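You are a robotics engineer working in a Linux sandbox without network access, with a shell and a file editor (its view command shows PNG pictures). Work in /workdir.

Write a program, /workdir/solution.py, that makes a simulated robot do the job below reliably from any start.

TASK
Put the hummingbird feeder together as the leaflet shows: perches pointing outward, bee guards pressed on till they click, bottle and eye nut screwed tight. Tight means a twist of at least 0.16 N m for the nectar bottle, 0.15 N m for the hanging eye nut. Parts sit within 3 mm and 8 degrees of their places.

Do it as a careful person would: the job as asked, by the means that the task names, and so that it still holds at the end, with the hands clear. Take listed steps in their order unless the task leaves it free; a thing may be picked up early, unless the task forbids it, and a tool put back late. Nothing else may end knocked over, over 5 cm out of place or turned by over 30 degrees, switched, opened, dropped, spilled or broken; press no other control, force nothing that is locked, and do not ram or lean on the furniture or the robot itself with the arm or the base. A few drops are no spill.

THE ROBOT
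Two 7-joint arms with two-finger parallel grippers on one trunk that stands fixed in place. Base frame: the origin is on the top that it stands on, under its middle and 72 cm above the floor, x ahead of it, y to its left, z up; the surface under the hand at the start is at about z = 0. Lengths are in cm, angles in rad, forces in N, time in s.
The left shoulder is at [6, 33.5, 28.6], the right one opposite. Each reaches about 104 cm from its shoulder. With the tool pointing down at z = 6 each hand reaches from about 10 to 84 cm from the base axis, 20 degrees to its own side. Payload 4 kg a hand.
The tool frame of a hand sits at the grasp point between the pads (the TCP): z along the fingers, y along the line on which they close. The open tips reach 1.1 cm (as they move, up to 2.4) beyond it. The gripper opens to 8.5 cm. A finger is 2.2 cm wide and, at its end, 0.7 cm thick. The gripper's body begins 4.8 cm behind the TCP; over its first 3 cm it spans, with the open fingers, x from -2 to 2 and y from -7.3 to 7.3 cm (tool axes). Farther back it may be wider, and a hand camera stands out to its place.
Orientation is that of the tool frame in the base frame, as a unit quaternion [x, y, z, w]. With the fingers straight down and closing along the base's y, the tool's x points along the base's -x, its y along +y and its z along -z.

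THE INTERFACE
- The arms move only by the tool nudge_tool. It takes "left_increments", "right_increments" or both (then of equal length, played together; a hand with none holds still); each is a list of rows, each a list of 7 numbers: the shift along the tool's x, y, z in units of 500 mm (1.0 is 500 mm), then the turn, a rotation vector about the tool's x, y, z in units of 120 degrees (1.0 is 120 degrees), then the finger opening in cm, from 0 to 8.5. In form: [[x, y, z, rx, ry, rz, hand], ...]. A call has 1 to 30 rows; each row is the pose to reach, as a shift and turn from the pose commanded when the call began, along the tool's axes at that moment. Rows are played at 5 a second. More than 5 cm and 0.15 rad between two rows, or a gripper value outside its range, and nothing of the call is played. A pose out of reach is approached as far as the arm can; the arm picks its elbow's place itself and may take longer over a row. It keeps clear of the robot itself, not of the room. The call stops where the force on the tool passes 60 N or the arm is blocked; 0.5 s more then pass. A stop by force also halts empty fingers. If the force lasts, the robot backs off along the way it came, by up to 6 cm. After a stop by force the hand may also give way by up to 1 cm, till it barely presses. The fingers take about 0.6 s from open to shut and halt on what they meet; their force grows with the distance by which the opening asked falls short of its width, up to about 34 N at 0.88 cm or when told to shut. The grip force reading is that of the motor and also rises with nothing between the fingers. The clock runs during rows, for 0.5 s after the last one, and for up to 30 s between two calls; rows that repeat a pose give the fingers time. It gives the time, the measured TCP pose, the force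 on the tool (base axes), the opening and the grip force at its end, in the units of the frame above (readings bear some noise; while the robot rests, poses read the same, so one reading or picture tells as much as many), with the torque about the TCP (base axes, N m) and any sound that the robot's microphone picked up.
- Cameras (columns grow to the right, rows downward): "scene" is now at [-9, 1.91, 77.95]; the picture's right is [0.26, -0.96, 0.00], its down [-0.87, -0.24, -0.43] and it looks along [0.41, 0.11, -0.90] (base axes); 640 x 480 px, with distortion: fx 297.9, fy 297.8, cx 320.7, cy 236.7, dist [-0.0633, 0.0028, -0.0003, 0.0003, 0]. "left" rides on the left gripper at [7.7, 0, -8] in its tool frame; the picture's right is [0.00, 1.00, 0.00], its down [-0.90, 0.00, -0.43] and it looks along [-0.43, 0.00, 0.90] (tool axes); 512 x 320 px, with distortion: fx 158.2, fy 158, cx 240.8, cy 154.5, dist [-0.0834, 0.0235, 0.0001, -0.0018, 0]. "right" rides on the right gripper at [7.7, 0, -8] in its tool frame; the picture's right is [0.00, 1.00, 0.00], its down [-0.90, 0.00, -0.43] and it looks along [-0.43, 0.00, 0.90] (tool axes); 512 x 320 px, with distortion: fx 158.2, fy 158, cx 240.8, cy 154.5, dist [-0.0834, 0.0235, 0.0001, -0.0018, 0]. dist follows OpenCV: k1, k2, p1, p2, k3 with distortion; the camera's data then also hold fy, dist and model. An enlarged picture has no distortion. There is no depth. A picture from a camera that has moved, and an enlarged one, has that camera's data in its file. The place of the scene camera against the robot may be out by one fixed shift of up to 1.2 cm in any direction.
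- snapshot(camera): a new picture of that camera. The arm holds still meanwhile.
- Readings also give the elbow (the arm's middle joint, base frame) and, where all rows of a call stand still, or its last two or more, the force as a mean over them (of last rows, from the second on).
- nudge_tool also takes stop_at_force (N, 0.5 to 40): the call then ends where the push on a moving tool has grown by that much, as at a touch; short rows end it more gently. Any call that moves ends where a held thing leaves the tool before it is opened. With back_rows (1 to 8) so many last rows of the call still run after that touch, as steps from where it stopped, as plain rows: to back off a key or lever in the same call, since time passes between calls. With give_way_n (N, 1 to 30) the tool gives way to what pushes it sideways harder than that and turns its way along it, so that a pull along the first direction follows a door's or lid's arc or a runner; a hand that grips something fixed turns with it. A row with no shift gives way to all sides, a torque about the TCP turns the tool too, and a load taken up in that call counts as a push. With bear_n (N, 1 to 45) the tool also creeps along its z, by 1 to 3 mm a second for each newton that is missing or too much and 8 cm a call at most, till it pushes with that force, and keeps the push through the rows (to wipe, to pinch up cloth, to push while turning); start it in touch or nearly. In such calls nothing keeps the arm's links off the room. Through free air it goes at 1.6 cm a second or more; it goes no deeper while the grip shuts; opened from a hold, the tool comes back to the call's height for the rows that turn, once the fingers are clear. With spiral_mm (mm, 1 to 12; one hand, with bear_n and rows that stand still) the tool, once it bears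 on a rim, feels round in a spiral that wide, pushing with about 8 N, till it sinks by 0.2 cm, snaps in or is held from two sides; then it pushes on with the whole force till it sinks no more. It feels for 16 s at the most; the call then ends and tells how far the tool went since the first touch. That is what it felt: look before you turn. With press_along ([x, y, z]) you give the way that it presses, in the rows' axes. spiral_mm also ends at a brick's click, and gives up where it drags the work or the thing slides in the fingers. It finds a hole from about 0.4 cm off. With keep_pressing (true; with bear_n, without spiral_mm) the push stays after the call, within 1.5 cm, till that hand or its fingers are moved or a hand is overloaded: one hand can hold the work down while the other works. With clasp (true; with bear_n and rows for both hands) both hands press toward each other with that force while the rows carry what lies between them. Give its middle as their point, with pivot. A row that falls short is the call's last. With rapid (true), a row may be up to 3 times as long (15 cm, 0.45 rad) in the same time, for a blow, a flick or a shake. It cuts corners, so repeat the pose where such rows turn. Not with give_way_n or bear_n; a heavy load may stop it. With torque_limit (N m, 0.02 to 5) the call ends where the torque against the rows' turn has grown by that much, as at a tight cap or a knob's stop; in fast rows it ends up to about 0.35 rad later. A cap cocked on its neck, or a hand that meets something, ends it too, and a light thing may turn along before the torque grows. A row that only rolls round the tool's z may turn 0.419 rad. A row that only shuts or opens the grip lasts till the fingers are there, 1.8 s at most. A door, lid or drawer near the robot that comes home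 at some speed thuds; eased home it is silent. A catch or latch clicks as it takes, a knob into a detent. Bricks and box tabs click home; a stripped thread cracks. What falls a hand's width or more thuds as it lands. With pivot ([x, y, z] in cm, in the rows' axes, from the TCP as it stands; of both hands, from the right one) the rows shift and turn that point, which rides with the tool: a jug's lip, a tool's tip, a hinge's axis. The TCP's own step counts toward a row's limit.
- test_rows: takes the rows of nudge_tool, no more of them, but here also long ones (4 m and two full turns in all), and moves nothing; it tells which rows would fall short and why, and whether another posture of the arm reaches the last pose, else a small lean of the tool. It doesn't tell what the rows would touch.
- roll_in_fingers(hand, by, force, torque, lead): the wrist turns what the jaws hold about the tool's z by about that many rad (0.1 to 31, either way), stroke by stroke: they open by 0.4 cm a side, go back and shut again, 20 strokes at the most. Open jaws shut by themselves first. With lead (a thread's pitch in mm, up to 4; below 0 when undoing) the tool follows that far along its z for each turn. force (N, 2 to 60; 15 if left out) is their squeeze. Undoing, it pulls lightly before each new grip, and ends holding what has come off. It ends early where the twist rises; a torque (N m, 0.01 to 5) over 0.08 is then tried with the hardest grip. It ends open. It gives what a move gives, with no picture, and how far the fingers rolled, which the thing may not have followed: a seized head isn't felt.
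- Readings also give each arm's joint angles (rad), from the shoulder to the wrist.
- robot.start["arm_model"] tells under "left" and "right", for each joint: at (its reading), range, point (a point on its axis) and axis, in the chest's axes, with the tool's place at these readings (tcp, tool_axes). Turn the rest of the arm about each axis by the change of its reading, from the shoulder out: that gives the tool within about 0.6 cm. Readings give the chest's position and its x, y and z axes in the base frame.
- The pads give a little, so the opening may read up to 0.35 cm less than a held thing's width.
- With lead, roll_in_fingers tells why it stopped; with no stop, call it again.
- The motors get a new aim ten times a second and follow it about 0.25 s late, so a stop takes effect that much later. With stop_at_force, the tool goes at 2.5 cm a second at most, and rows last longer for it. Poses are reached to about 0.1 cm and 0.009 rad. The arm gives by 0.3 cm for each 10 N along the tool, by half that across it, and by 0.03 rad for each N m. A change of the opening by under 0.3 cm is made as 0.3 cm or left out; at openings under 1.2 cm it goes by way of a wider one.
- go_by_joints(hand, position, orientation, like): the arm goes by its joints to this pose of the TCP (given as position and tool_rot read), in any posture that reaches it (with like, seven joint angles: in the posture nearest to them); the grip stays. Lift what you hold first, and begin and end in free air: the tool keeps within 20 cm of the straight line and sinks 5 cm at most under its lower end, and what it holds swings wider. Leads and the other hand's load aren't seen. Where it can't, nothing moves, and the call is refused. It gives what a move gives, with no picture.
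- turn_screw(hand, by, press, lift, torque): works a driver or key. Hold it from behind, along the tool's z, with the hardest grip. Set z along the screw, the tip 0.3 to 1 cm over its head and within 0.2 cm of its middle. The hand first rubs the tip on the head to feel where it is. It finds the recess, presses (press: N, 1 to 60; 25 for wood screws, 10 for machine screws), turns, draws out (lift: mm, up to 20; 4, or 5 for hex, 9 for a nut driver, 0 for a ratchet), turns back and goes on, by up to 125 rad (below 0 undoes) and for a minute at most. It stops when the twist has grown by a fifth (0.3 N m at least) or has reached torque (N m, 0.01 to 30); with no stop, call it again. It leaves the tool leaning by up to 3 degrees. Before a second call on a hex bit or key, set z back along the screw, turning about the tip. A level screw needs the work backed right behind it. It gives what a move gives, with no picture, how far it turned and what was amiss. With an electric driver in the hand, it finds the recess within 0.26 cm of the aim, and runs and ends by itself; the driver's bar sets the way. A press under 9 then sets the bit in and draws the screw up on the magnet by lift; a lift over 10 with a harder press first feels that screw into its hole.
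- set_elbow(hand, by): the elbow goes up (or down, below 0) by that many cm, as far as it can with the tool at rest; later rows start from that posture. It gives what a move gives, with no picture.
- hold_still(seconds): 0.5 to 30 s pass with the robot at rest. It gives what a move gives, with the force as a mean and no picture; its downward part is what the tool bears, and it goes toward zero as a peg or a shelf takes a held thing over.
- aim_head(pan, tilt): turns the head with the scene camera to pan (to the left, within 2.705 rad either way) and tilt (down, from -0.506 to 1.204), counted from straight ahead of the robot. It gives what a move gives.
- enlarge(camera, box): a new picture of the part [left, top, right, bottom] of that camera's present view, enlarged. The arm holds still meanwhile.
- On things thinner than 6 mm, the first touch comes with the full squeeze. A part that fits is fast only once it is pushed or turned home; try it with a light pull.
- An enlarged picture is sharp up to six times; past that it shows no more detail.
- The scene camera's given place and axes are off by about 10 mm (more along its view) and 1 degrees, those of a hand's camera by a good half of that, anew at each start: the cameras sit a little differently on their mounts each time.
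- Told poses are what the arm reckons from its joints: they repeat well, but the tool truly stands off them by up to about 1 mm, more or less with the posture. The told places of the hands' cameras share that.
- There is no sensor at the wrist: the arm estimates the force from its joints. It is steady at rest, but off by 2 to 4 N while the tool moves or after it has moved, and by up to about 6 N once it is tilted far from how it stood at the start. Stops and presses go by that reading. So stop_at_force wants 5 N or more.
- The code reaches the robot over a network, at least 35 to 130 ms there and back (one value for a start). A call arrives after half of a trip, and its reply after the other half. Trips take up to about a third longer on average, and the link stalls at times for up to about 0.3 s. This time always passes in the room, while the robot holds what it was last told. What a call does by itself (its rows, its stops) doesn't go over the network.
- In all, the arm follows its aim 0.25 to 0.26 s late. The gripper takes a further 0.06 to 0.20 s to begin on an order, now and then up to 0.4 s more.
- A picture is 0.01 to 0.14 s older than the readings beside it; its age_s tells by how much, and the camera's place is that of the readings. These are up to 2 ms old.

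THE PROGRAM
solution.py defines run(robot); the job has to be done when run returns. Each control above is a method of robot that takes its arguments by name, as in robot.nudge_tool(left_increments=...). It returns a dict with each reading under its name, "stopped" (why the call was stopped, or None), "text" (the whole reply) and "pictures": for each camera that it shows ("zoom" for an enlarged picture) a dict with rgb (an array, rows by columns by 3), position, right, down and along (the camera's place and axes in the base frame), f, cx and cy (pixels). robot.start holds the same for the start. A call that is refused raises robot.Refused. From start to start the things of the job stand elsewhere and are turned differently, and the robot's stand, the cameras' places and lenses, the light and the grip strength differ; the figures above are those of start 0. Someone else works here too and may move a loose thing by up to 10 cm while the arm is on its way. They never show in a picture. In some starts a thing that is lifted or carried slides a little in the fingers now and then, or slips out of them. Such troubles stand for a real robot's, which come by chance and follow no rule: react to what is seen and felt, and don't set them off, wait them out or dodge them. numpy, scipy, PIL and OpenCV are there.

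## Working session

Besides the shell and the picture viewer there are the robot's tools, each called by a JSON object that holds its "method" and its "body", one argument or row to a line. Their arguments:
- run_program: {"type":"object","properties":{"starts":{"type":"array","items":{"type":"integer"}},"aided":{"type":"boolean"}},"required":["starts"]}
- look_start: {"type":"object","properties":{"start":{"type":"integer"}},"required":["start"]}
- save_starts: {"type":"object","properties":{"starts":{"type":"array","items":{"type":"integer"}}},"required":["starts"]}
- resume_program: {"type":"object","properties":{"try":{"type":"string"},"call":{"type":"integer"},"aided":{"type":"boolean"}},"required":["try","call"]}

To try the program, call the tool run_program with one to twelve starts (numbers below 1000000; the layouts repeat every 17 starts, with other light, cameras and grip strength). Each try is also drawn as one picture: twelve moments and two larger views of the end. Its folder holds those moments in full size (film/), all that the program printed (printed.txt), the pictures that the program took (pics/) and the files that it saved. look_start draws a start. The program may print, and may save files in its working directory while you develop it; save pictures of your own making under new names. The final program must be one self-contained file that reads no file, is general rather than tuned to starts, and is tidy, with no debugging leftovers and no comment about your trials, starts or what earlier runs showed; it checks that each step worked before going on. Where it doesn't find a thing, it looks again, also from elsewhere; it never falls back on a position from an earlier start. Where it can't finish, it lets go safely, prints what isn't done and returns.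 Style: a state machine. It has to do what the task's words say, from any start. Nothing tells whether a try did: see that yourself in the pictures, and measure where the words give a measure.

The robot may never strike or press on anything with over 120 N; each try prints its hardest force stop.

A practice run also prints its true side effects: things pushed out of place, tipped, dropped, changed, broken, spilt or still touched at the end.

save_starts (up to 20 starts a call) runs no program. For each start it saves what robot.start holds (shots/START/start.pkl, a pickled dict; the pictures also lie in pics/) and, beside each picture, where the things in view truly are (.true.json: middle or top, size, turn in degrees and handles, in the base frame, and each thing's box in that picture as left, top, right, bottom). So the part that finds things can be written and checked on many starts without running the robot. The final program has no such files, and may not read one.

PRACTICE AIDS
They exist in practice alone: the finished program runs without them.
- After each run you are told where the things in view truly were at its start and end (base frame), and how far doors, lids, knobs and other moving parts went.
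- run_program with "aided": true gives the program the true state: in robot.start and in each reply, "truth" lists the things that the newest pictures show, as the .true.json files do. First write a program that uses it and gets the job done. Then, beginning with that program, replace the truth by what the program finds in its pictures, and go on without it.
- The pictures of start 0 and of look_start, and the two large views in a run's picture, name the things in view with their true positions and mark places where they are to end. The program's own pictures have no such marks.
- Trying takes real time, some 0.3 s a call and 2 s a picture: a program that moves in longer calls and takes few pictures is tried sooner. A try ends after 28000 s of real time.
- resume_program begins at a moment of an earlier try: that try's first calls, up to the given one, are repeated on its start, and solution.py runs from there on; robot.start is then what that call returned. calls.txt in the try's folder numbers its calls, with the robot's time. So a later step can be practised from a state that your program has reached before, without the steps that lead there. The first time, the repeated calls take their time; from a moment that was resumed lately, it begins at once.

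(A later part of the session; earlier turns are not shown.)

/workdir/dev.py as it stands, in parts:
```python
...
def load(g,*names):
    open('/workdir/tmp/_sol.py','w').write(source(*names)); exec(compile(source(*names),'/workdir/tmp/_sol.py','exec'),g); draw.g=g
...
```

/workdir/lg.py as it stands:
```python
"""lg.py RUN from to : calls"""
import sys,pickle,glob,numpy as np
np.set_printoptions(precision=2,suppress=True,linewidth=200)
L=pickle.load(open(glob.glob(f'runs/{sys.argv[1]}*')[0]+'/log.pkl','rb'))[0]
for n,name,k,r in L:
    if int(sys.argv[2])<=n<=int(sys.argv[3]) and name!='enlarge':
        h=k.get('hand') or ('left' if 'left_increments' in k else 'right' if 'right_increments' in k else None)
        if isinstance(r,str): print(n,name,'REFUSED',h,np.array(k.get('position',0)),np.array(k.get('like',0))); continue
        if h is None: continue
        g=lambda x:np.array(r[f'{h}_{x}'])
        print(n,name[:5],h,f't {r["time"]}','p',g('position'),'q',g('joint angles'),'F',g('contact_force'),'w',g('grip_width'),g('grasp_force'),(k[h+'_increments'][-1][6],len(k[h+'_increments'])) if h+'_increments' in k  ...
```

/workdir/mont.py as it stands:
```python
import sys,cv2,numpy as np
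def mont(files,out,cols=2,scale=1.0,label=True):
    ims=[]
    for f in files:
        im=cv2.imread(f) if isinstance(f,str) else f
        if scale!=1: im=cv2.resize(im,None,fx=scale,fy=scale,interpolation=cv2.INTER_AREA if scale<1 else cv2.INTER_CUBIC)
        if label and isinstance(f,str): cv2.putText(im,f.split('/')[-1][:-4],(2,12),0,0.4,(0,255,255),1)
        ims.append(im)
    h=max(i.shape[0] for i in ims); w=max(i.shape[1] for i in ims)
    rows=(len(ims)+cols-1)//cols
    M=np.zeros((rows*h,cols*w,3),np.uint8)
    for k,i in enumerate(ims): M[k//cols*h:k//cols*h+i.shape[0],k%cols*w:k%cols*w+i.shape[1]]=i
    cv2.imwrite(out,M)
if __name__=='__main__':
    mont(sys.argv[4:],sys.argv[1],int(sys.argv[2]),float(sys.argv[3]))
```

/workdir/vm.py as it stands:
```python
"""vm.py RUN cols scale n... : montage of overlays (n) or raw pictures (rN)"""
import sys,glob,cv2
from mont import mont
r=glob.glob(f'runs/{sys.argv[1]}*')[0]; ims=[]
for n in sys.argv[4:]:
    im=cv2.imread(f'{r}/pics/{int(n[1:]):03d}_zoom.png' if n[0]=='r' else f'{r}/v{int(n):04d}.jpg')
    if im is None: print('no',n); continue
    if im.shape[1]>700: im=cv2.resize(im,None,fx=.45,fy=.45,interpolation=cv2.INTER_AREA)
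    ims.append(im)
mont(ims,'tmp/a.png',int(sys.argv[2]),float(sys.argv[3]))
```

```bash
cd /workdir && sed -n '/\[46\]/,/\[52\]/p' runs/013_start4/log.txt | grep -v 'None$' | cut -c1-170 | head -120
```

```text
[46] #216 t=433 cpu=110 w=986 screw 
   221 track_feeder True [ 0.01 -0.08  0.02  0.03 -0.1   1.17] s [0.55 0.66]
     223 shut p [53.73 -5.44 14.75] q7 0.24 F [ 0.3 -0.9 -0.3] T [ 0.16 -0.08  0.24] w 5.6
     224 tot 0.69 p [53.82 -5.44 14.7 ] q7 -0.36 F [-1.8 -2.1 10.3] T [-0.11  0.01  0.17] w 5.6
     225 tot 1.38 p [53.8  -5.52 14.69] q7 -0.95 F [-1.6 -0.5 10.2] T [-0.21  0.    0.17] w 5.6
     226 tot 2.07 p [53.78 -5.53 14.65] q7 -1.55 F [-1.8 -2.  10.4] T [-0.03  0.05  0.17] w 5.6
     227 tot 2.76 p [53.69 -5.54 14.62] q7 -2.15 F [-0.2 -0.8 10. ] T [-0.15  0.23  0.01] w 5.6
     228 tot 3.45 p [53.64 -5.47 14.58] q7 -2.75 F [-0.7 -0.9 10.2] T [-0.05  0.06  0.08] w 5.6
   231 track_feeder True [ 0.11  0.09 -0.03 -0.4   0.29 -0.32] s [0.85 0.69]
     235 shut p [53.88 -5.23 14.49] q7 1.64 F [-0.6 -2.1  6.4] T [-0.01  0.17 -0.01] w 5.6
     236 tot 4.13 p [54.   -5.15 14.46] q7 1.05 F [ 1.3  1.7 10.1] T [-0.2   0.13  0.06] w 5.6
     237 tot 4.81 p [54.15 -5.3  14.44] q7 0.46 F [ 0.8 -0.3 11.2] T [-0.13  0.29  0.09] w 5.6
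     238 tot 5.50 p [54.23 -5.46 14.39] q7 -0.13 F [ 2.5  1.3 10. ] T [ 0.07 -0.01  0.12] w 5.6
     239 tot 6.18 p [54.07 -5.74 14.37] q7 -0.72 F [ 3.2  1.7 11.6] T [-0.24  0.12  0.09] w 5.6
     240 tot 6.86 p [53.73 -5.9  14.31] q7 -1.31 F [ 1.1 -0.1 11.1] T [-0.13  0.07  0.14] w 5.6
     241 tot 7.55 p [53.42 -5.83 14.29] q7 -1.91 F [ 0.  -3.7 10.7] T [ 0.1  -0.06  0.09] w 5.6
   244 track_feeder True [-0.3  -0.17  0.05 -0.28  0.23  0.32] s [0.84 0.61]
     248 shut p [53.54 -5.23 14.52] q7 2.48 F [ 1.5 -1.2  9.8] T [-0.01  0.2   0.05] w 5.6
     249 tot 8.23 p [53.61 -5.06 14.5 ] q7 1.90 F [-0.3  1.8 10.1] T [-0.23  0.13  0.08] w 5.6
     250 tot 8.92 p [53.92 -5.21 14.46] q7 1.31 F [-0.2  1.2 10.5] T [-0.18  0.    0.06] w 5.6
     251 tot 9.60 p [54.13 -5.53 14.44] q7 0.73 F [1.9 2.5 9.8] T [-0.24  0.33  0.11] w 5.6
   252 track_feeder True [-0.06  0.04 -0.03  0.69  0.19 -0.26] s [0.65 0.71]
      spun -0.05
     253 tot 10.29 p [54.08 -5.88 14.41] q7 0.14 F [2.5 1.1 9.4] T [-0.08  0.02  0.15] w 5.6
   254 track_feeder True [ 0.11  0.   -0.01 -0.05  0.04 -0.56] s [0.77 0.72]
      spun 0.01
     255 tot 10.97 p [53.73 -6.27 14.36] q7 -0.46 F [ 2.9 -0.7  9.9] T [0.09 0.09 0.03] w 5.6
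   256 track_feeder True [-0.13  0.04  0.    0.1  -0.15  0.29] s [0.58 0.69]
      spun -0.01
     257 tot 11.66 p [53.27 -6.35 14.35] q7 -1.04 F [ 1.6 -1.8 10. ] T [ 0.12 -0.18  0.09] w 5.6
   258 track_feeder True [ 0.14 -0.09  0.01 -0.37 -0.39 -0.3 ] s [0.82 0.64]
      spun 0.01
   261 track_feeder True [-0.02 -0.02  0.    0.12  0.05  0.  ] s [0.8  0.64]
     265 shut p [54.46 -5.26 14.53] q7 2.58 F [ 0.5 -0.9 12. ] T [-0.15  0.13  0.12] w 5.56
     266 tot 12.34 p [54.48 -5.19 14.5 ] q7 1.99 F [1.3 3.6 9.1] T [0.02 0.04 0.06] w 5.56
   267 track_feeder False [0. 0. 0. 0. 0. 0.] s [0.21 0.18]
      spun 0.05
     268 tot 13.02 p [54.62 -5.46 14.46] q7 1.40 F [ 0.4  2.4 10.1] T [0.1  0.18 0.08] w 5.56
   269 track_feeder False [0. 0. 0. 0. 0. 0.] s [0.26 0.17]
      spun 0.00
     270 tot 13.71 p [54.76 -5.71 14.43] q7 0.81 F [1.2 1.1 9.9] T [0.11 0.01 0.1 ] w 5.56
   271 track_feeder False [0. 0. 0. 0. 0. 0.] s [0.22 0.15]
      spun 0.05
     272 tot 14.39 p [54.54 -6.06 14.41] q7 0.22 F [2.7 1.6 9.8] T [0.11 0.1  0.02] w 5.56
   273 track_feeder False [0. 0. 0. 0. 0. 0.] s [0.46 0.16]
      spun -0.05
     274 tot 15.07 p [54.16 -6.28 14.35] q7 -0.37 F [ 1.9 -1.8  8.8] T [0.3  0.09 0.13] w 5.56
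   275 track_feeder False [0. 0. 0. 0. 0. 0.] s [0.4 0.2]
      spun -0.05
     276 tot 15.76 p [53.65 -6.11 14.32] q7 -0.97 F [-0.4 -2.1 10.9] T [ 0.21 -0.12  0.03] w 5.56
   277 track_feeder True [ 0.15 -0.05 -0.03  0.16  0.08  0.21] s [0.86 0.58]
      spun 0.05
   280 track_feeder True [-0.05  0.01  0.01  0.03 -0.08 -0.01] s [0.85 0.57]
     283 shut p [53.8  -5.   14.51] q7 2.51 F [-1.  -0.5  9.1] T [-0.03 -0.03  0.  ] w 5.56
     284 tot 16.44 p [53.88 -4.88 14.48] q7 1.92 F [-2.5  1.6 10.1] T [-0.19 -0.14  0.15] w 5.56
   285 track_feeder False [0. 0. 0. 0. 0. 0.] s [0.69 0.32]
      spun -0.05
     286 tot 17.13 p [54.34 -5.13 14.47] q7 1.33 F [ 2.2  1.1 10.1] T [-0.16  0.35  0.05] w 5.56
   287 track_feeder True [-0.13  0.04  0.02  0.17  0.05  1.05] s [0.9  0.72]
      spun -0.02
     288 tot 17.81 p [54.36 -5.53 14.44] q7 0.75 F [1.8 2.6 9.5] T [0.   0.39 0.18] w 5.56
   289 track_feeder False [0. 0. 0. 0. 0. 0.] s [0.63 0.18]
      spun 0.05
     290 tot 18.49 p [54.29 -5.92 14.42] q7 0.16 F [2.4 1.8 9.8] T [0.08 0.07 0.19] w 5.56
   291 track_feeder True [0.07 0.01 0.   0.02 0.09 1.02] s [0.72 0.72]
      spun 0.03
     292 tot 19.18 p [53.8  -6.19 14.38] q7 -0.43 F [ 2.8  0.7 10.4] T [0.07 0.01 0.05] w 5.56
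   293 track_feeder True [ 0.17  0.1  -0.01 -0.04  0.06  0.28] s [0.88 0.71]
      spun 0.05
     294 tot 19.86 p [53.17 -6.14 14.36] q7 -1.02 F [ 1.7 -1.9 10. ] T [-0.07 -0.04  0.09] w 5.56
   295 track_feeder True [ 0.15 -0.08 -0.   -0.23 -0.12  0.19] s [0.84 0.69]
      spun 0.05
   298 track_feeder False [0. 0. 0. 0. 0. 0.] s [0.36 0.22]
   299 track_feeder True [-0.    0.02  0.    0.11 -0.06  0.33] s [0.6 0.6]
     303 shut p [54.21 -5.25 14.52] q7 2.61 F [ 1.6 -0.8 12.5] T [-0.14  0.02  0.15] w 5.56
     304 tot 20.54 p [54.22 -5.14 14.49] q7 2.01 F [2.2 2.6 9.3] T [-0.25  0.08  0.03] w 5.56
   305 track_feeder False [0. 0. 0. 0. 0. 0.] s [0.24 0.18]
      spun 0.05
     306 tot 21.22 p [54.38 -5.17 14.46] q7 1.43 F [-0.3  3.5 10.9] T [-0.39  0.08  0.23] w 5.56
   307 track_feeder False [0. 0. 0. 0. 0. 0.] s [0.23 0.22]
      spun 0.05
     308 tot 21.90 p [54.6  -5.58 14.44] q7 0.84 F [0.8 2.9 9.5] T [-0.1   0.3   0.05] w 5.56
   309 track_feeder False [0. 0. 0. 0. 0. 0.] s [0.15 0.15]
      spun 0.15
     310 F4 still p [54.56 -5.64 14.43] q7 0.84 F [1.4 1.2 4.3] T [ 0.06 -0.06  0.17] w 5.56
     311 F4 turn p [54.47 -5.78 14.45] q7 0.71 F [-0.4 -0.7  5.2] T [-0.05 -0.01  0.02] w 5.56
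     312 F4 rest p [54.47 -5.78 14.45] q7 0.71 F [-0.2 -0.4  3.7] T [-0.07 -0.05  0.02] w 5.56
   313 track_feeder False [0. 0. 0. 0. 0. 0.] s [0.17 0.15]
      spun 0.05
     314 F8 still p [54.48 -5.78 14.45] q7 0.71 F [-1.5 -1.3  8.6] T [-0.08  0.03  0.01] w 5.56
     315 F8 turn p [54.5  -5.79 14.44] q7 0.58 F [ 1.3 -0.1  7. ] T [-0.1   0.2   0.06] w 5.56
     316 F8 rest p [54.5  -5.79 14.44] q7 0.58 F [1.3 0.  7. ] T [-0.11  0.19  0.07] w 5.56
   317 track_feeder False [0. 0. 0. 0. 0. 0.] s [0.16 0.14]
      spun 0.05
     318 F12 still p [54.5  -5.79 14.44] q7 0.58 F [-0.1 -0.9 11.8] T [-0.13  0.26  0.06] w 5.56
     319 F12 turn p [54.51 -5.79 14.41] q7 0.45 F [ 0.2 -0.4 12. ] T [0.09 0.08 0.03] w 5.56
     320 F12 rest p [54.51 -5.79 14.41] q7 0.45 F [ 0.5 -0.4 11.9] T [0.06 0.1  0.05] w 5.56
   321 track_feeder False [0. 0. 0. 0. 0. 0.] s [0.11 0.11]
      spun 0.05
     322 F18 still p [54.52 -5.79 14.41] q7 0.45 F [-1.7 -0.5 18.2] T [0.   0.18 0.02] w 5.56
     323 F18 turn p [54.54 -5.81 14.4 ] q7 0.32 F [ 1.1  0.  17.8] T [-0.12  0.17  0.09] w 5.56
     324 F18 rest p [54.54 -5.81 14.4 ] q7 0.32 F [ 1.  -0.1 17.9] T [-0.11  0.15  0.08] w 5.56
   325 track_feeder False [0. 0. 0. 0. 0. 0.] s [0.07 0.08]
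      spun 0.15
     326 F4 still p [54.35 -5.93 14.4 ] q7 0.32 F [1.2 0.3 2.6] T [ 0.11 -0.15  0.06] w 5.56
     327 F4 turn p [54.2  -5.94 14.41] q7 0.19 F [-1.2 -1.2  5. ] T [ 0.18 -0.05  0.21] w 5.56
     328 F4 rest p [54.2  -5.94 14.41] q7 0.19 F [-1.1 -1.2  4.8] T [ 0.2  -0.03  0.22] w 5.56
   329 track_feeder False [0. 0. 0. 0. 0. 0.] s [0.09 0.12]
      spun 0.10
     330 F8 still p [54.2  -5.94 14.41] q7 0.19 F [-1.7 -1.7  7.9] T [0.19 0.04 0.2 ] w 5.56
     331 F8 turn p [54.22 -5.97 14.4 ] q7 0.06 F [1.2 0.2 7.5] T [-0.12  0.13  0.13] w 5.56
     332 F8 rest p [54.22 -5.97 14.4 ] q7 0.06 F [1.2 0.2 7.4] T [-0.13  0.14  0.13] w 5.56
   333 track_feeder False [0. 0. 0. 0. 0. 0.] s [0.1  0.11]
      spun 0.05
     334 F12 still p [54.22 -5.97 14.4 ] q7 0.06 F [-0.3 -0.8 12.3] T [-0.14  0.18  0.13] w 5.56
     335 F12 turn p [54.24 -5.99 14.39] q7 -0.07 F [ 1.4 -1.  11.6] T [0.02 0.07 0.12] w 5.56
     336 F12 rest p [54.23 -5.99 14.39] q7 -0.07 F [ 1.5 -1.  11.6] T [0.02 0.08 0.14] w 5.56
   337 track_feeder False [0. 0. 0. 0. 0. 0.] s [0.1 0.1]
      spun 0.10
     338 F18 still p [54.24 -5.99 14.39] q7 -0.07 F [-0.6 -2.2 18.2] T [-0.02  0.18  0.12] w 5.56
```

```bash
cd /workdir && ls runs/011_start0 | head; grep -n -i 'roll' runs/011_start*/log.txt | cut -c1-500 | head -30; cat tmp/x2.py 2>/dev/null | head -40
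```

```text
calls.txt
film
film.png
log.pkl
log.txt
pics
printed.txt
solution.py
v0012.jpg
v0015.jpg
runs/011_start6/log.txt:55:   162 roll_in_fingers  {'fingers rolled': 12.008, 'strokes': 5}
runs/011_start6/log.txt:78:fingers rolled: 12.008
runs/011_start6/log.txt:80:     162 rolled p [28.39 19.59 14.84] q7 -0.17 F [ 0.5 -1.5  0.7] T [0.14 0.09 0.09] w 6.95
runs/011_start6/log.txt:81:   164 roll_in_fingers  {'fingers rolled': 12.008, 'strokes': 5}
runs/011_start6/log.txt:104:fingers rolled: 12.008
runs/011_start6/log.txt:106:     164 rolled p [28.61 19.67 15.05] q7 1.58 F [-0.1 -2.3 -0.1] T [0.24 0.   0.06] w 6.95
runs/011_start6/log.txt:107:   166 roll_in_fingers  {'fingers rolled': 12.008, 'strokes': 6}
runs/011_start6/log.txt:130:fingers rolled: 12.008
runs/011_start6/log.txt:132:     166 rolled p [28.93 19.67 15.41] q7 1.20 F [ 0.1  0.1 -0.7] T [0.1  0.   0.03] w 6.95
def setup(job):
    job.todo=[(st,se) for st in (STEPS[0],*STEPS[4:]) for se in st.seats]
    D.variant=int(abs(job.body.pan)*1e4+abs(job.body.reading['left_position'][0])*100)%2
    say('variant',D.variant)
_ts=Job.take_stock
def take_stock(self):
    _ts(self); return self.multi
Job.take_stock=take_stock
def multi(self):
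    w=self.world
    for kind in (PERCH,GUARD,NUT,FLOWER):
        c=[t for t in w.of(kind) if t.score>0.55]
        if not c: continue
        self.part=part=min(c,key=lambda t:norm(t.middle-[45,0,0])+30*(1-t.score))
        if self.look()!=self.make_plan: continue
        arm=[a for a in self.body.arms if not a.parked][0]; early=[arm.pose@arm.mount]
        say('MULTI',kind.name,D.n,arm.name,p6(part.pose))
        for k in range(3):
            if not self.pilot.face(arm,part.middle,early,[part]): break
            self.body.rest(); v=arm.photograph(part.middle,part.solid.radius+1); early.append(v.pose); say('MULTI',kind.name,D.n)
    return self.choose
Job.multi=multi
def rd(arm,tag):
    say('    ',D.n,tag,'p',arm.pose[:3,3],'q7',arm.q[6],'F',arm.read('contact_force'),'T',np.array2string(arm.read('ft_torque'),precision=3),'w',arm.read('grip_width'))
def free_turn(self,arm,q,axis,most,sign=-1):
    tool=arm.chain.forward(q)[0]
    poses=[turn_about(Z*sign*a,axis)@tool for a in np.arange(0.1,most+0.01,0.1)]
    k=0
    for p in poses:
        path,ok=arm.chain.follow(q,[p]); q=path[-1]
        if not ok or arm.chain.slack(q)<0.15 or self.pilot.room(arm,q[None],arm.width+1,skip=[self.part],limit=1,other=arm.other.q)[0]<0.1: break
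        k+=1
    return 0.1*k
def stroke(self,arm,axis,most,bear,limit):
    done=0
    while done<most-0.05:
        a=min(0.8,most-done); n=int(np.ceil(a/0.1)) if abs(arm.pose[2,2])<0.99 else int(np.ceil(a/0.2))
        p0=arm.pose
        r=arm.glide([turn_about(-Z*a*(k+1)/n,axis)@p0 for k in range(n)],bear_n=bear,press_along=(-p0[2,:3]).tolist(),torque_limit=limit)
        done+=-rotvec(arm.pose[:3,:3]@p0[:3,:3].T)[2]; rd(arm,f'turned {done:.2f}')
```

```bash
cd /workdir && sed -n '40,200p' tmp/x2.py; sed -n '50,62p;76,82p;104,108p' runs/011_start6/log.txt | cut -c1-400; for s in 0 2 4; do echo == $s; grep -n 'turned\|rolled\|variant\|shut\|open' runs/011_start$s/log.txt | cut -c1-170 | head -50; done
```

```text
        done+=-rotvec(arm.pose[:3,:3]@p0[:3,:3].T)[2]; rd(arm,f'turned {done:.2f}')
        if r['stopped']: say(r['text'][:600]); return True
    return False
_ins=Job.insert
def insert(self):
    part, plan, arm, step = self.part, self.plan, self.plan.arm, self.step
    middle = (plan.end[:3, 3] + self.world.basin.middle) / 2 if step.kind in (COVER,BOTTLE) else plan.end[:3,3]-[0,0,5]
    if not self.world.track_feeder(arm.photograph(middle, 11.5), [part]): say('NO FEEDER')
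    seat = part.kind.twin_near(self.seats()[0], plan.end)
    tool = seat @ inverse(arm.hold)
    arm.line(shift(Z * (step.entry + 2.5)) @ tool)
    arm.line(shift(Z * (step.entry + 0.8)) @ tool, 1.0)
    self.body.rest(); arm.photograph(seat[:3,3]+Z*step.entry,4)
    arm.line(shift(Z * -0.6) @ tool, 0.15, stop_at_force=8)
    say('   short',arm.pose[2, 3] - tool[2, 3]); rd(arm,'down')
    self.body.rest(); arm.photograph(seat[:3,3]+Z*1,4)
    if step.twist:
        axis=(arm.pose@arm.hold)[:3,3]
        most=free_turn(self,arm,arm.q,axis,PI); say('   free',most)
        if D.variant or step.kind is NUT: stroke(self,arm,axis,most,8,0.25)
        say('   short',arm.pose[2, 3] - tool[2, 3])
    arm.release(plan.place.opening)
    self.body.rest(); arm.photograph(part.middle,part.solid.radius+3)
    if step.twist: return self.screw
    part.pose=seat
    return self.verify
Job.insert=insert
def screw(self):
    part,arm,w=self.part,self.plan.arm,self.world
    bottle=part.kind is BOTTLE
    h,width=(12.2,5.6) if bottle else (2.7,2.37)
    base=shift(part.pose[:3,3])@turn(Z*heading(part.pose))
    if bottle: base=shift(*w.basin.pose[:2,3],part.pose[2,3])
    tools=[base@shift(0,0,h)@turn(Z*(a+PI/2))@turn(X*PI) for a in (np.arange(12)*PI/6 if bottle else (0,PI))]
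    idx,q=arm.chain.postures([t@shift(0,0,-7) for t in tools],(0.,))
    spans=[free_turn(self,arm,x,base[:3,3],5.) for x in q]; say('   spans',np.array(spans),q[:,6])
    k=int(np.argmax(np.array(spans)-0.5*np.abs(q[:,4]))); w.things.append(part)
    arm.grip(width+1.8); self.pilot.go(arm,q[k]); w.things.remove(part)
    self.body.rest(); arm.photograph(w.basin.middle,11)
    arm.line(tools[idx[k]],0.5,stop_at_force=9); rd(arm,'at top')
    axis=base[:3,3]; span=spans[k] if bottle else PI
    if D.variant==0:
        for n in range(3):
            r=self.body.call('roll_in_fingers',hand=arm.name,by=12.0,force=30,torque=0.22,lead=3.0 if bottle else 1.5)
            say(r['text'][:900]); rd(arm,'rolled'); arm.photograph(w.basin.middle,11)
            if 'twist' in r['text'] and 'rose' in r['text'] or r['stopped']: break
    else:
        for n in range(7):
            arm.grip(width-1.1); rd(arm,'shut'); q0=arm.pose
            tight=stroke(self,arm,axis,span,12,0.22)
            if tight:
                self.body.rest(); rd(arm,'rest')
                for m in range(4):
                    if abs(arm.read('ft_torque')[2])>0.27: break
                    p0=arm.pose; arm.glide([turn_about(-Z*0.04,axis)@p0]*2,bear_n=15); rd(arm,'more')
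            arm.grip(width+1.0); rd(arm,'open'); arm.photograph(w.basin.middle,11)
            if tight: break
            p0=arm.pose; arm.glide([turn_about(Z*span*(j+1)/14,axis)@p0 for j in range(14)])
    arm.grip(width+1.8); arm.line(arm.pose@shift(0,0,-8))
    part.pose=w.basin.pose@self.step.seats[0]
    return self.verify
Job.screw=screw
   free 0.50
   short 0.74
[21] #155 t=338 cpu=106 screw 
   spans [5.  5.  0.3 0.8 1.3 1.8 2.3 2.9 3.4 3.9 4.4] [-2.11 -2.64  2.6   2.08  1.55  1.03  0.51 -0.02 -0.54 -1.07 -1.59]
     161 at top p [28.4  19.39 14.96] q7 -2.62 F [-1.6 -0.5  0.9] T [ 0.04 -0.18 -0.01] w 7.45
   162 roll_in_fingers  {'fingers rolled': 12.008, 'strokes': 5}
time: 407.0
left_position: [28.39, 19.59, 14.84]
left_tool_rot: [0.972, -0.236, 0.002, -0.007]
left_contact_force: [0.5, -1.5, 0.7]
left_mean force: [0.5, -1.48, 0.72]
left_ft_torque: [0.14, 0.09, 0.09]
left_grip_width: 6.95
chest axes: [[1.0, 0.0, 0.0], [0.0, 1.0, 0.0], [0.0, 0.0, 1.0]]
head pan, tilt: [0.251, 1.148]
fingers rolled: 12.008
strokes: 5
     162 rolled p [28.39 19.59 14.84] q7 -0.17 F [ 0.5 -1.5  0.7] T [0.14 0.09 0.09] w 6.95
   164 roll_in_fingers  {'fingers rolled': 12.008, 'strokes': 5}
time: 458.1
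fingers rolled: 12.008
strokes: 5
     164 rolled p [28.61 19.67 15.05] q7 1.58 F [-0.1 -2.3 -0.1] T [0.24 0.   0.06] w 6.95
   166 roll_in_fingers  {'fingers rolled': 12.008, 'strokes': 6}
time: 517.6
== 0
1:variant 0
25:   transfer left seat 0 0 5.76 lean 0>0 w 4.6 open 6.4 6.4 to [28.36 17.08  1.99] tilt 0
40:   transfer left seat 0 0 5.29 lean 49>40 w 5.6 open 7.4 7.4 to [28.53 16.86  2.01] tilt 0
== 2
1:variant 1
23:   transfer left aside 0 0 6.04 lean 1>4 w 1.24 open 3.0 3.0 to [57.   -2.    1.29] tilt 24
34:   transfer left aside 0 0 0.25 lean 22>14 w 1.24 open 3.0 3.0 to [46.    1.    1.29] tilt 24
== 4
1:variant 1
27:   transfer right aside 0 0 5.93 lean 41>44 w 1.24 open 3.0 3.0 to [ 32.   -10.59   1.29] tilt 24
39:   transfer right seat 0 0 5.67 lean 30>30 w 4.6 open 6.4 6.4 to [52.74 -5.66  2.  ] tilt 0
54:   transfer right seat 0 0 5.39 lean 46>40 w 5.6 open 7.4 7.4 to [52.5  -5.81  2.17] tilt 0
```

```bash
cd /workdir && cat runs/013_start4/printed.txt | tail -30 | cut -c1-1500; ls runs/013_start4 | grep -v jpg
```

```text
Trouble: the ant moat does not go onto its seat
Trouble: the ant moat does not go onto its seat
LIMIT
calls.txt
film
film.png
log.pkl
log.txt
pics
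printed.txt
solution.py
```

```bash
cd /workdir && python lg.py 013_start4 205 250 | cut -c1-200; python lg.py 011_start6 150 170 | cut -c1-200
```

```text
206 nudge right t 406.3 p [53.12 -5.12 16.95] q [1.06 1.18 0.45 0.81 0.42 1.78 0.99] F [-1.1 -0.6 -1.3] w 5.48 36.4 (0.0, 3) 
209 nudge right t 408.9 p [53.16 -5.09 15.17] q [1.06 1.2  0.44 0.82 0.42 1.75 0.97] F [-1.   0.2 -0.8] w 5.48 35.4 (0.0, 2) 
210 nudge right t 411.5 p [53.21 -5.16 14.39] q [1.06 1.21 0.44 0.83 0.42 1.73 0.96] F [-0.2 -0.8 -0.6] w 5.48 35.6 (0.0, 11) stopped in row 11 (right hand)
211 nudge right t 428.7 p [53.63 -5.44 13.92] q [1.05 1.23 0.43 0.82 0.44 1.74 0.96] F [2.2 1.1 5.2] w 5.48 35.6 (0.0, 5) 
212 nudge right t 430.3 p [53.62 -5.43 13.91] q [1.05 1.23 0.43 0.82 0.44 1.74 0.95] F [-0.2  0.1 -1.5] w 7.44 0.0 (7.3999999999999995, 1) 
213 nudge right t 431.8 p [52.48 -1.28 16.08] q [1.06 1.28 0.42 0.6  0.43 1.91 1.01] F [-0.9  0.  -2.3] w 7.44 0.1 (7.3999999999999995, 5) 
217 nudge right t 434.9 p [52.49 -1.32 16.11] q [1.06 1.28 0.42 0.6  0.43 1.91 1.01] F [-1.  -0.1 -1.7] w 8.04 0.1 (8.0, 1) 
218 go_by right t 436.5 p [53.25 -0.12 27.49] q [1.06 1.05 0.41 0.6  0.44 1.9  1.01] F [-1.4 -0.8 -1.8] w 8.04 0.1  
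219 go_by right t 439.5 p [53.64 -5.39 22.64] q [ 0.52  0.63 -0.    1.23  0.    1.28  0.24] F [-0.3  0.2  0.4] w 8.04 0.0  
222 nudge right t 445.1 p [53.72 -5.42 14.69] q [ 0.52  0.71 -0.01  1.36  0.01  1.07  0.24] F [ 0.4 -0.8  0.1] w 8.04 0.0 (8.0, 16) 
223 nudge right t 447.1 p [53.73 -5.44 14.75] q [ 0.52  0.71 -0.01  1.36  0.01  1.07  0.24] F [ 0.3 -0.9 -0.3] w 5.6 35.0 (0.0, 1) 
224 nudge right t 448.6 p [53.82 -5.44 14.7 ] q [ 0.62  0.71  0.17  1.36 -0.12  1.08 -0.36] F [-1.8 -2.1 10.3] w 5.6 35.6 (0.0, 5) 
225 nudge right t 450.3 p [53.8  -5.52 14.69] q [ 0.71  0.72  0.34  1.36 -0.24  1.1  -0.95] F [-1.6 -0.5 10.2] w 5.6 35.6 (0.0, 5) 
226 nudge right t 451.9 p [53.78 -5.53 14.65] q [ 0.8   0.74  0.51  1.36 -0.37  1.13 -1.55] F [-1.8 -2.  10.4] w 5.6 36.0 (0.0, 5) 
227 nudge right t 453.5 p [53.69 -5.54 14.62] q [ 0.88  0.78  0.67  1.37 -0.49  1.17 -2.15] F [-0.2 -0.8 10. ] w 5.6 35.3 (0.0, 5) 
228 nudge right t 455.1 p [53.64 -5.47 14.58] q [ 0.95  0.82  0.83  1.38 -0.61  1.21 -2.75] F [-0.7 -0.9 10.2] w 5.6 36.0 (0.0, 5) 
229 nudge right t 456.0 p [53.64 -5.43 14.33] q [ 0.95  0.82  0.83  1.38 -0.62  1.2  -2.75] F [ 0.2 -0.7  6.9] w 8.04 0.0 (8.0, 1) 
232 nudge right t 458.6 p [53.73 -5.37 14.34] q [ 0.95  0.82  0.83  1.37 -0.62  1.21 -2.76] F [-0.1  0.2  1.4] w 8.04 0.1 (8.0, 1) 
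233 nudge right t 465.4 p [53.97 -5.28 14.41] q [ 0.41  0.73 -0.21  1.35  0.16  1.08  0.81] F [-1.  -0.7  2.6] w 8.04 0.1 (8.0, 30) 
234 nudge right t 467.3 p [53.84 -5.24 14.46] q [ 0.28  0.77 -0.46  1.34  0.35  1.11  1.63] F [-0.2 -1.7  5. ] w 8.04 0.1 (8.0, 7) 
235 nudge right t 469.0 p [53.88 -5.23 14.49] q [ 0.27  0.77 -0.46  1.33  0.35  1.12  1.64] F [-0.6 -2.1  6.4] w 5.6 35.7 (0.0, 1) 
236 nudge right t 470.6 p [54.   -5.15 14.46] q [ 0.36  0.74 -0.29  1.34  0.22  1.09  1.05] F [ 1.3  1.7 10.1] w 5.6 35.6 (0.0, 5) 
237 nudge right t 472.1 p [54.15 -5.3  14.44] q [ 0.45  0.72 -0.12  1.35  0.09  1.07  0.46] F [ 0.8 -0.3 11.2] w 5.6 36.0 (0.0, 5) 
238 nudge right t 473.8 p [54.23 -5.46 14.39] q [ 0.55  0.71  0.06  1.36 -0.04  1.06 -0.13] F [ 2.5  1.3 10. ] w 5.6 35.4 (0.0, 5) 
239 nudge right t 475.3 p [54.07 -5.74 14.37] q [ 0.65  0.72  0.23  1.37 -0.16  1.07 -0.72] F [ 3.2  1.7 11.6] w 5.6 35.8 (0.0, 5) 
240 nudge right t 476.9 p [53.73 -5.9  14.31] q [ 0.75  0.73  0.41  1.38 -0.28  1.09 -1.31] F [ 1.1 -0.1 11.1] w 5.6 36.0 (0.0, 5) 
241 nudge right t 478.5 p [53.42 -5.83 14.29] q [ 0.84  0.76  0.57  1.38 -0.41  1.14 -1.91] F [ 0.  -3.7 10.7] w 5.6 35.8 (0.0, 5) 
242 nudge right t 479.5 p [53.39 -5.77 14.24] q [ 0.83  0.76  0.57  1.38 -0.41  1.14 -1.9 ] F [ 1.3 -2.2 11.8] w 8.04 0.2 (8.0, 1) 
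245 nudge right t 482.1 p [53.35 -5.49 14.26] q [ 0.84  0.76  0.57  1.37 -0.41  1.14 -1.91] F [-1.  -0.9  5.3] w 8.04 0.1 (8.0, 2) 
246 nudge right t 489.2 p [53.74 -5.24 14.46] q [ 0.25  0.78 -0.51  1.34  0.38  1.11  1.65] F [-0.2 -1.6  8.3] w 8.04 0.0 (8.0, 30) 
247 nudge right t 491.1 p [53.66 -5.29 14.49] q [ 0.14  0.84 -0.73  1.33  0.55  1.18  2.49] F [ 1.2 -2.  10.5] w 8.04 0.1 (8.0, 7) 
248 nudge right t 492.8 p [53.54 -5.23 14.52] q [ 0.15  0.84 -0.73  1.33  0.56  1.18  2.48] F [ 1.5 -1.2  9.8] w 5.6 36.0 (0.0, 1) 
249 nudge right t 494.3 p [53.61 -5.06 14.5 ] q [ 0.23  0.79 -0.57  1.33  0.42  1.14  1.9 ] F [-0.3  1.8 10.1] w 5.6 35.7 (0.0, 5) 
250 nudge right t 495.9 p [53.92 -5.21 14.46] q [ 0.3   0.76 -0.4   1.34  0.29  1.1   1.31] F [-0.2  1.2 10.5] w 5.6 35.7 (0.0, 5) 
152 nudge left t 335.0 p [28.45 19.17 13.89] q [ 1.07  0.53 -0.04  2.1   0.54  1.13  0.37] F [-0.3 -2.1  0.7] w 7.45 0.1 (7.3999999999999995, 1) 
153 nudge left t 336.6 p [27.49 16.1  17.75] q [ 1.11  0.48 -0.07  1.99  0.48  1.28  0.41] F [-0.3 -0.5 -2. ] w 7.45 0.0 (7.3999999999999995, 5) 
156 nudge left t 342.1 p [27.48 16.09 17.71] q [ 1.11  0.48 -0.07  1.98  0.48  1.28  0.41] F [-0.5 -0.6 -2. ] w 7.45 0.0 (7.3999999999999995, 1) 
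157 go_by left t 347.6 p [33.58  2.24 67.16] q [ 0.88 -0.1   0.04  1.    0.01  1.5  -1.12] F [ 0.2 -1.8  2.5] w 7.45 0.0  
158 go_by left t 352.7 p [28.44 19.37 21.92] q [ 0.6   0.01  0.06  2.17 -0.    0.97 -2.63] F [ 0.3  0.2 -0.2] w 7.45 0.1  
161 nudge left t 357.6 p [28.4  19.39 14.96] q [ 0.59  0.15  0.06  2.31 -0.02  0.69 -2.62] F [-1.6 -0.5  0.9] w 7.45 0.1 (7.3999999999999995, 15) 
162 roll_ left t 407.0 p [28.39 19.59 14.84] q [ 0.3   0.16 -0.28  2.3   0.09  0.69 -0.17] F [ 0.5 -1.5  0.7] w 6.95 0.0  
164 roll_ left t 458.1 p [28.61 19.67 15.05] q [-0.5   0.59 -1.48  2.28  0.77  0.96  1.58] F [-0.1 -2.3 -0.1] w 6.95 0.0  
166 roll_ left t 517.6 p [28.93 19.67 15.41] q [-0.47  0.44 -1.33  2.27  0.64  0.86  1.2 ] F [ 0.1  0.1 -0.7] w 6.95 0.0  
168 nudge left t 518.8 p [28.93 19.66 15.41] q [-0.47  0.44 -1.33  2.27  0.64  0.86  1.2 ] F [ 0.1  0.  -0.6] w 7.49 0.1 (7.3999999999999995, 1) 
169 nudge left t 520.5 p [28.75 19.53 23.49] q [-0.8   0.37 -1.7   2.11  0.45  1.12  1.38] F [-0.2 -0.9  0.3] w 7.49 0.1 (7.3999999999999995, 6) 
```

```bash
cd /workdir && python vm.py 013_start4 3 1.0 213 215 221 261 299 349 2>&1 | tail -2; sed -n '/\[44\]/,/\[46\]/p' runs/013_start4/log.txt | cut -c1-200;  sed -n '/338 F18/,$p' runs/013_start4/log.txt | grep -v 'None$' | cut -c1-160 | head -50
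```

```text
[ WARN:0@0.021] global loadsave.cpp:275 findDecoder imread_('runs/013_start4/v0213.jpg'): can't open/read file: check file path/integrity
no 213
[44] #205 t=404 cpu=109 w=898 insert 
   208 measure_load True [ 0.02 -0.01  0.1   0.09 -0.08 -0.08] s 0.65 w 5.48 y 0.05
    local [-0.   -0.14  0.02] 0.79 0.59
   210 nudge_tool stopped in row 11 (right hand): the force on the tool changed by as much as was asked; the commanded pose now  
   211 nudge_tool  {'the right tool went since the first touch': [0.41, -0.28, -0.46]}
    spiral [ 0.06 -0.1   1.17] -> [ 0.54 -0.67  0.71]
    release at [ 0.54 -0.67  0.71]
[45] #213 t=432 cpu=110 w=981 verify 
   215 track_feeder True [ 0.48 -0.21  0.    0.1  -0.25  1.48] s [0.52 0.48]
   216 seated True [-0.1   0.09 -0.04 -0.21  0.12 -0.  ] s 0.54 seen 0.94
[46] #216 t=433 cpu=110 w=986 screw 
     338 F18 still p [54.24 -5.99 14.39] q7 -0.07 F [-0.6 -2.2 18.2] T [-0.02  0.18  0.12] w 5.56
     339 F18 turn p [54.25 -6.03 14.36] q7 -0.20 F [ 1.9 -2.  17.5] T [-0.08  0.3   0.17] w 5.56
     340 F18 rest p [54.25 -6.03 14.36] q7 -0.20 F [ 1.8 -2.1 17.5] T [-0.09  0.28  0.16] w 5.56
   341 track_feeder False [0. 0. 0. 0. 0. 0.] s [0.1  0.09]
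      spun 0.00
     343 open p [54.25 -6.   14.34] q7 -0.20 F [ 2.  -1.8 17. ] T [0.04 0.26 0.14] w 6.64
[47] #345 t=634 cpu=141 w=1743 verify 
   347 track_feeder False [0. 0. 0. 0. 0. 0.] s [0.1 0.1]
   348 track_feeder False [0. 0. 0. 0. 0. 0.] s [0.19 0.19]
   348 track_feeder True [-0.01 -0.04  0.02  0.22 -0.16  0.68] s [0.65 0.65]
   349 seated True [-0.03 -0.1   0.03  0.12 -0.55 -0.  ] s 0.72 seen 1.00
[48] #349 t=635 cpu=144 w=1752 choose 
[49] #349 t=635 cpu=144 w=1752 look ant moat [26.   19.49  0.01] tilt 0 s 0.52
[50] #354 t=643 cpu=146 w=1761 make_plan ant moat [26.08 19.43 -0.04] tilt 3 s 0.69
   transfer right seat 0 0 1.80 lean 3>0 w 5.3 open 7.1 7.1 to [54.   -6.06 15.41] tilt 0
[51] #354 t=643 cpu=148 w=1763 pick 
   358 track True [-0.03 -0.01 -0.01 -0.15 -0.27  0.79] z -0.17 s 0.57
[52] #362 t=657 cpu=148 w=1786 carry 
   366 measure_load True [-0.14  0.16 -0.05  0.04 -0.44 -0.11] s 0.52 w 5.36 y 0.07
   367 track_feeder True [ 0.05 -0.05 -0.01  0.21  0.15  0.07] s [0.72 0.72]
[53] #367 t=663 cpu=150 w=1804 insert 
   370 measure_load True [-0.02 -0.    0.01  0.   -0.09 -0.02] s 0.53 w 5.36 y 0.07
    local [ 0.21  0.21 -0.01] 0.23 0.00
   372 nudge_tool stopped in row 25 (right hand): the force on the tool changed by as much as was asked; the commanded pose now  
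   373 nudge_tool  {'the right tool went since the first touch': [-0.32, -0.04, -0.03]}
    spiral [0.04 0.06 0.56] -> [-0.27 -0.01  0.52]
   375 track_feeder True [-0.46  0.22  0.   -0.08 -0.05  1.48] s [0.88 0.44]
   378 measure_load True [ 0.02 -0.03  0.02  0.48 -1.19  0.09] s 0.58 w 5.36 y 0.04
    local [ 0.17  0.   -0.01] 0.00 0.00
   380 nudge_tool stopped in row 25 (right hand): the force on the tool changed by as much as was asked; the commanded pose now  
   381 nudge_tool  {'the right tool went since the first touch': [0.01, 0.04, -0.02]}
    spiral [ 0.1  -0.04  0.5 ] -> [0.11 0.01 0.48]
   383 track_feeder True [-0.05 -0.23 -0.02 -0.07  0.    1.55] s [0.63 0.63]
   386 measure_load True [-0.01 -0.01 -0.02  0.19 -0.49 -0.  ] s 0.57 w 5.36 y 0.04
    local [0.01 0.09 0.01] 0.00 0.00
   388 nudge_tool stopped in row 25 (right hand): the force on the tool changed by as much as was asked; the commanded pose now  
   389 nudge_tool  {'the right tool went since the first touch': [-0.29, -0.51, -0.01]}
    spiral [0.02 0.08 0.54] -> [-0.25 -0.43  0.53]
   391 track_feeder True [-0.49 -0.38 -0.    0.07 -0.1   1.39] s [0.68 0.68]
TROUBLE the ant moat does not go onto its seat
[54] #391 t=750 cpu=153 w=2109 recover 
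[55] #391 t=750 cpu=153 w=2109 replan 
[56] #391 t=750 cpu=153 w=2109 carry 
   395 measure_load True [-0.03  0.   -0.02  0.08 -0.93  0.07] s 0.57 w 5.36 y 0.04
[57] #395 t=756 cpu=154 w=2117 set_down 
[58] #399 t=763 cpu=154 w=2124 choose 
[59] #399 t=763 cpu=154 w=2124 look ant moat [35.01  6.05  0.  ] tilt 0 s 0.57
[60] #403 t=767 cpu=157 w=2132 make_plan ant moat [35.02  6.17  0.08] tilt 0 s 0.70
   transfer right seat 0 0 0.34 lean 0>0 w 5.3 open 7.1 7.1 to [53.06 -6.54 15.39] tilt 0
[61] #403 t=767 cpu=157 w=2133 pick 
```

```bash
cd /workdir && sed -n '/\[46\]/,/\[48\]/p' runs/013_start6/log.txt | grep -v 'None$' | grep -v 'track_feeder' | cut -c1-120 | head -100; python - <<'E'
import pickle
L=pickle.load(open('runs/013_start4/log.pkl','rb'))[0]
for n,nm,k,r in L:
    if n in(210,224,229): print(n,r['text'][:900],'\n')
E
```

```text
[46] #202 t=394 cpu=102 w=923 screw 
     208 shut p [28.3  19.24 14.74] q7 -0.76 F [-0.3 -2.8 -0.2] T [0.36 0.02 0.02] w 5.62
     209 tot 0.60 p [28.31 19.29 14.7 ] q7 -0.18 F [-2.5  1.1  9.9] T [0.13 0.09 0.12] w 5.62
     210 tot 1.19 p [28.39 19.24 14.67] q7 0.38 F [-0.1  1.3  9.4] T [0.32 0.05 0.13] w 5.62
     211 tot 1.80 p [28.42 19.19 14.64] q7 0.96 F [-0.5 -1.6 10. ] T [ 0.41 -0.11  0.16] w 5.62
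     212 tot 2.40 p [28.45 19.14 14.62] q7 1.52 F [ 0.8  0.3 11.7] T [ 0.47 -0.07  0.09] w 5.62
     213 tot 3.00 p [28.37 19.03 14.58] q7 2.07 F [ 1.2 -1.6 10. ] T [ 0.3  -0.02  0.04] w 5.62
     214 tot 3.60 p [28.26 19.03 14.59] q7 2.60 F [ 1.4 -1.   9.1] T [ 0.03 -0.06  0.09] w 5.62
     221 shut p [28.13 19.27 14.37] q7 -2.20 F [ 0.2 -1.5  0.6] T [ 0.22 -0.05  0.05] w 5.62
     222 tot 4.28 p [28.29 19.25 14.34] q7 -1.55 F [-3.3  0.8 11.1] T [ 0.29 -0.14  0.09] w 5.62
     223 tot 4.97 p [28.38 19.1  14.31] q7 -0.91 F [1.  2.4 9.9] T [0.08 0.18 0.12] w 5.62
     224 tot 5.65 p [28.37 18.88 14.28] q7 -0.28 F [1.4 1.8 8.7] T [0.04 0.27 0.18] w 5.62
     225 tot 6.33 p [28.23 18.76 14.23] q7 0.35 F [ 2.1  0.1 10.9] T [0.21 0.32 0.08] w 5.62
     226 tot 7.02 p [27.98 18.71 14.21] q7 0.99 F [ 2.5 -0.2 12.3] T [0.1  0.41 0.06] w 5.62
     227 tot 7.70 p [27.68 18.84 14.15] q7 1.62 F [ 0.4 -3.1 10.9] T [0.32 0.27 0.04] w 5.62
     235 shut p [28.   19.04 14.34] q7 -2.48 F [-0.2 -0.4  0.5] T [ 0.1  -0.01  0.02] w 5.62
     236 tot 8.38 p [28.03 18.98 14.3 ] q7 -1.84 F [-1.6  0.6  9.5] T [ 0.21 -0.02  0.1 ] w 5.62
     237 tot 9.07 p [28.05 18.82 14.27] q7 -1.19 F [-0.1  1.7 10.2] T [0.17 0.09 0.  ] w 5.62
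      spun 0.04
     239 tot 9.75 p [27.98 18.66 14.24] q7 -0.55 F [ 1.3  2.  11.1] T [ 0.18 -0.21  0.16] w 5.62
      spun 0.01
     241 tot 10.43 p [27.8  18.57 14.21] q7 0.10 F [ 1.  -0.8  9.7] T [ 0.28 -0.08  0.08] w 5.62
      spun 0.02
     243 tot 11.11 p [27.56 18.56 14.19] q7 0.73 F [ 2.2 -1.6  9.8] T [ 0.29 -0.01  0.15] w 5.62
      spun 0.03
     245 tot 11.80 p [27.3  18.73 14.13] q7 1.35 F [ 2.1  0.2 11.1] T [0.02 0.1  0.14] w 5.62
      spun 0.04
     253 shut p [28.57 18.63 14.4 ] q7 -2.58 F [ 0.8  0.2 -0.1] T [-0.07  0.11  0.09] w 5.62
     254 tot 12.48 p [28.42 18.51 14.36] q7 -1.95 F [-2.4  0.5 10.7] T [0.23 0.14 0.07] w 5.62
      spun 0.40
     256 F4 still p [28.42 18.51 14.36] q7 -1.95 F [-0.2 -0.1  5. ] T [0.23 0.1  0.07] w 5.62
     257 F4 turn p [28.38 18.43 14.36] q7 -1.81 F [-0.6  0.5  2.7] T [0.1  0.06 0.17] w 5.62
     258 F4 rest p [28.38 18.43 14.36] q7 -1.81 F [-0.3  0.4  2.4] T [0.13 0.07 0.16] w 5.62
      spun 0.10
     260 F8 still p [28.39 18.43 14.36] q7 -1.81 F [-1.3  1.   8. ] T [0.15 0.1  0.16] w 5.62
     261 F8 turn p [28.37 18.47 14.35] q7 -1.68 F [-1.3  0.2  8.9] T [0.07 0.17 0.14] w 5.62
     262 F8 rest p [28.37 18.47 14.35] q7 -1.68 F [-0.7  0.4  7. ] T [0.07 0.21 0.15] w 5.62
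      spun 0.10
     264 F12 still p [28.37 18.46 14.35] q7 -1.68 F [-1.6  0.8 11.7] T [0.09 0.2  0.15] w 5.62
     265 F12 turn p [28.35 18.44 14.34] q7 -1.54 F [-1.7  0.9 12.8] T [ 0.16  0.22 -0.01] w 5.62
     266 F12 rest p [28.36 18.44 14.34] q7 -1.54 F [-1.7  0.8 12.6] T [ 0.18  0.22 -0.01] w 5.62
      spun 0.00
     268 F18 still p [28.36 18.43 14.34] q7 -1.54 F [-2.4  1.2 17.9] T [ 0.21  0.24 -0.03] w 5.62
     269 F18 turn p [28.32 18.49 14.33] q7 -1.40 F [-3.2  3.4 18.6] T [0.19 0.04 0.08] w 5.62
     270 F18 rest p [28.32 18.48 14.33] q7 -1.40 F [-3.3  3.3 18.6] T [0.21 0.03 0.08] w 5.62
      spun 0.10
     272 F4 still p [28.35 18.4  14.33] q7 -1.40 F [-0.8 -1.1  4.3] T [0.18 0.   0.05] w 5.62
     273 F4 turn p [28.29 18.4  14.32] q7 -1.25 F [-0.2  1.2  4.3] T [0.15 0.04 0.02] w 5.62
     274 F4 rest p [28.29 18.4  14.32] q7 -1.25 F [-0.6  0.5  4.2] T [ 0.11  0.07 -0.01] w 5.62
      spun 0.20
     276 F8 still p [28.29 18.39 14.32] q7 -1.25 F [-1.   1.1  7. ] T [0.13 0.07 0.01] w 5.62
     277 F8 turn p [28.22 18.48 14.31] q7 -1.10 F [-1.6  0.6  6.6] T [0.2  0.03 0.13] w 5.62
     278 F8 rest p [28.28 18.41 14.3 ] q7 -1.11 F [-1.9  1.   9. ] T [0.23 0.05 0.03] w 5.62
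      spun 0.20
     280 F12 still p [28.28 18.4  14.3 ] q7 -1.11 F [-2.5  1.2 11.8] T [0.25 0.07 0.02] w 5.62
     281 F12 turn p [28.26 18.46 14.29] q7 -0.97 F [-1.9  3.2 13.4] T [0.1  0.05 0.06] w 5.62
     282 F12 rest p [28.27 18.45 14.29] q7 -0.97 F [ 0.1  2.6 12.6] T [0.18 0.09 0.06] w 5.62
      spun 0.20
     284 F18 still p [28.27 18.44 14.29] q7 -0.98 F [-0.9  3.1 18.1] T [0.21 0.08 0.06] w 5.62
     285 F18 turn p [28.28 18.47 14.3 ] q7 -0.83 F [-0.3  2.  17.1] T [ 0.35 -0.05  0.22] w 5.62
     286 F18 rest p [28.28 18.46 14.3 ] q7 -0.83 F [-0.3  2.  17.2] T [ 0.33 -0.05  0.22] w 5.62
      spun -0.05
     289 open p [28.19 18.4  13.85] q7 -0.81 F [1.6 0.3 6.6] T [0.14 0.17 0.13] w 6.62
[47] #291 t=534 cpu=120 w=1390 verify 
   295 seated True [-0.09 -0.05 -0.06 -0.26  0.49  0.  ] s 0.68 seen 1.00
[48] #295 t=535 cpu=124 w=1407 choose 
210 time: 411.5
left_position: [47.31, 32.86, 67.15]
left_tool_rot: [0.858, 0.364, 0.333, 0.142]
left_contact_force: [-0.6, -0.6, -1.4]
left_ft_torque: [0.02, -0.19, 0.15]
left_grip_width: 8.52
left_grasp_force: 0.1
left_joint angles: [0.005, -0.099, 0.003, 0.998, 0.002, 1.503, -0.805]
left_elbow: [1.8, 33.61, 70.5]
right_position: [53.21, -5.16, 14.39]
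right_tool_rot: [0.549, 0.681, -0.299, 0.38]
right_contact_force: [-0.2, -0.8, -0.6]
right_ft_torque: [-0.1, 0.07, -0.01]
right_grip_width: 5.48
right_grasp_force: 35.6
right_joint angles: [1.058, 1.21, 0.436, 0.829, 0.417, 1.733, 0.96]
right_elbow: [25.9, 1.11, 43.22]
right joints allow a turn about the tool's z of: [4.538, -2.269]
chest position: [-0.01, 0.0, 28.58]
chest axes: [[1.0, 0.0, 0.0], [0.0, 1.0, 0.0], [0.0, 0.0, 1.0]]
head pan, tilt: [0.255, 1.148]
stopped in row 11 (right hand): the force on the tool changed by as much as was as 

224 time: 448.6
left_position: [47.3, 32.87, 67.15]
left_tool_rot: [0.858, 0.365, 0.332, 0.141]
left_contact_force: [-0.7, -0.7, -1.3]
left_ft_torque: [0.02, -0.18, 0.15]
left_grip_width: 8.52
left_grasp_force: 0.1
left_joint angles: [0.005, -0.099, 0.003, 0.998, 0.002, 1.504, -0.805]
left_elbow: [1.89, 33.6, 70.5]
right_position: [53.82, -5.44, 14.7]
right_tool_rot: [0.999, 0.035, 0.002, 0.001]
right_contact_force: [-1.8, -2.1, 10.3]
right_still pressing with: 11
right_ft_torque: [-0.11, 0.01, 0.17]
right_grip_width: 5.6
right_grasp_force: 35.6
right_joint angles: [0.616, 0.709, 0.168, 1.358, -0.119, 1.08, -0.361]
right_elbow: [28.79, -17.61, 60.4]
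right joints allow a turn about the tool's z of: [3.316, -4.189]
chest position: [-0.01, 0.0, 28.58]
chest axes: [[1.0, 0.0, 0.0002], [0.0, 1.0, 0.0], [-0.0002, 0.0, 1.0]]
head pan, tilt: [0.255, 1.148] 

229 time: 456.0
left_position: [47.3, 32.87, 67.15]
left_tool_rot: [0.858, 0.364, 0.333, 0.142]
left_contact_force: [-0.5, -0.7, -1.3]
left_mean force: [-0.64, -0.67, -1.28]
left_ft_torque: [0.03, -0.17, 0.14]
left_grip_width: 8.52
left_grasp_force: 0.1
left_joint angles: [0.005, -0.099, 0.003, 0.998, 0.002, 1.503, -0.805]
left_elbow: [1.79, 33.61, 70.51]
right_position: [53.64, -5.43, 14.33]
right_tool_rot: [-0.224, 0.975, 0.003, -0.001]
right_contact_force: [0.2, -0.7, 6.9]
right_mean force: [-0.28, -0.43, 8.1]
right_ft_torque: [0.05, 0.04, 0.13]
right_grip_width: 8.04
right_grasp_force: 0.0
right_joint angles: [0.953, 0.82, 0.827, 1.382, -0.62, 1.204, -2.754]
right_elbow: [24.61, -8.11, 56.89]
right joints allow a turn about the tool's z of: [0.524, -6.283]
chest position: [-0.01, 0.0, 28.58]
chest axes: [[1.0, 0.0, 0.0001], [0.0, 1.0, 0.0], [-0.0001, 0.0, 1.0]]
head pan, tilt: [0.255, 1. 
```

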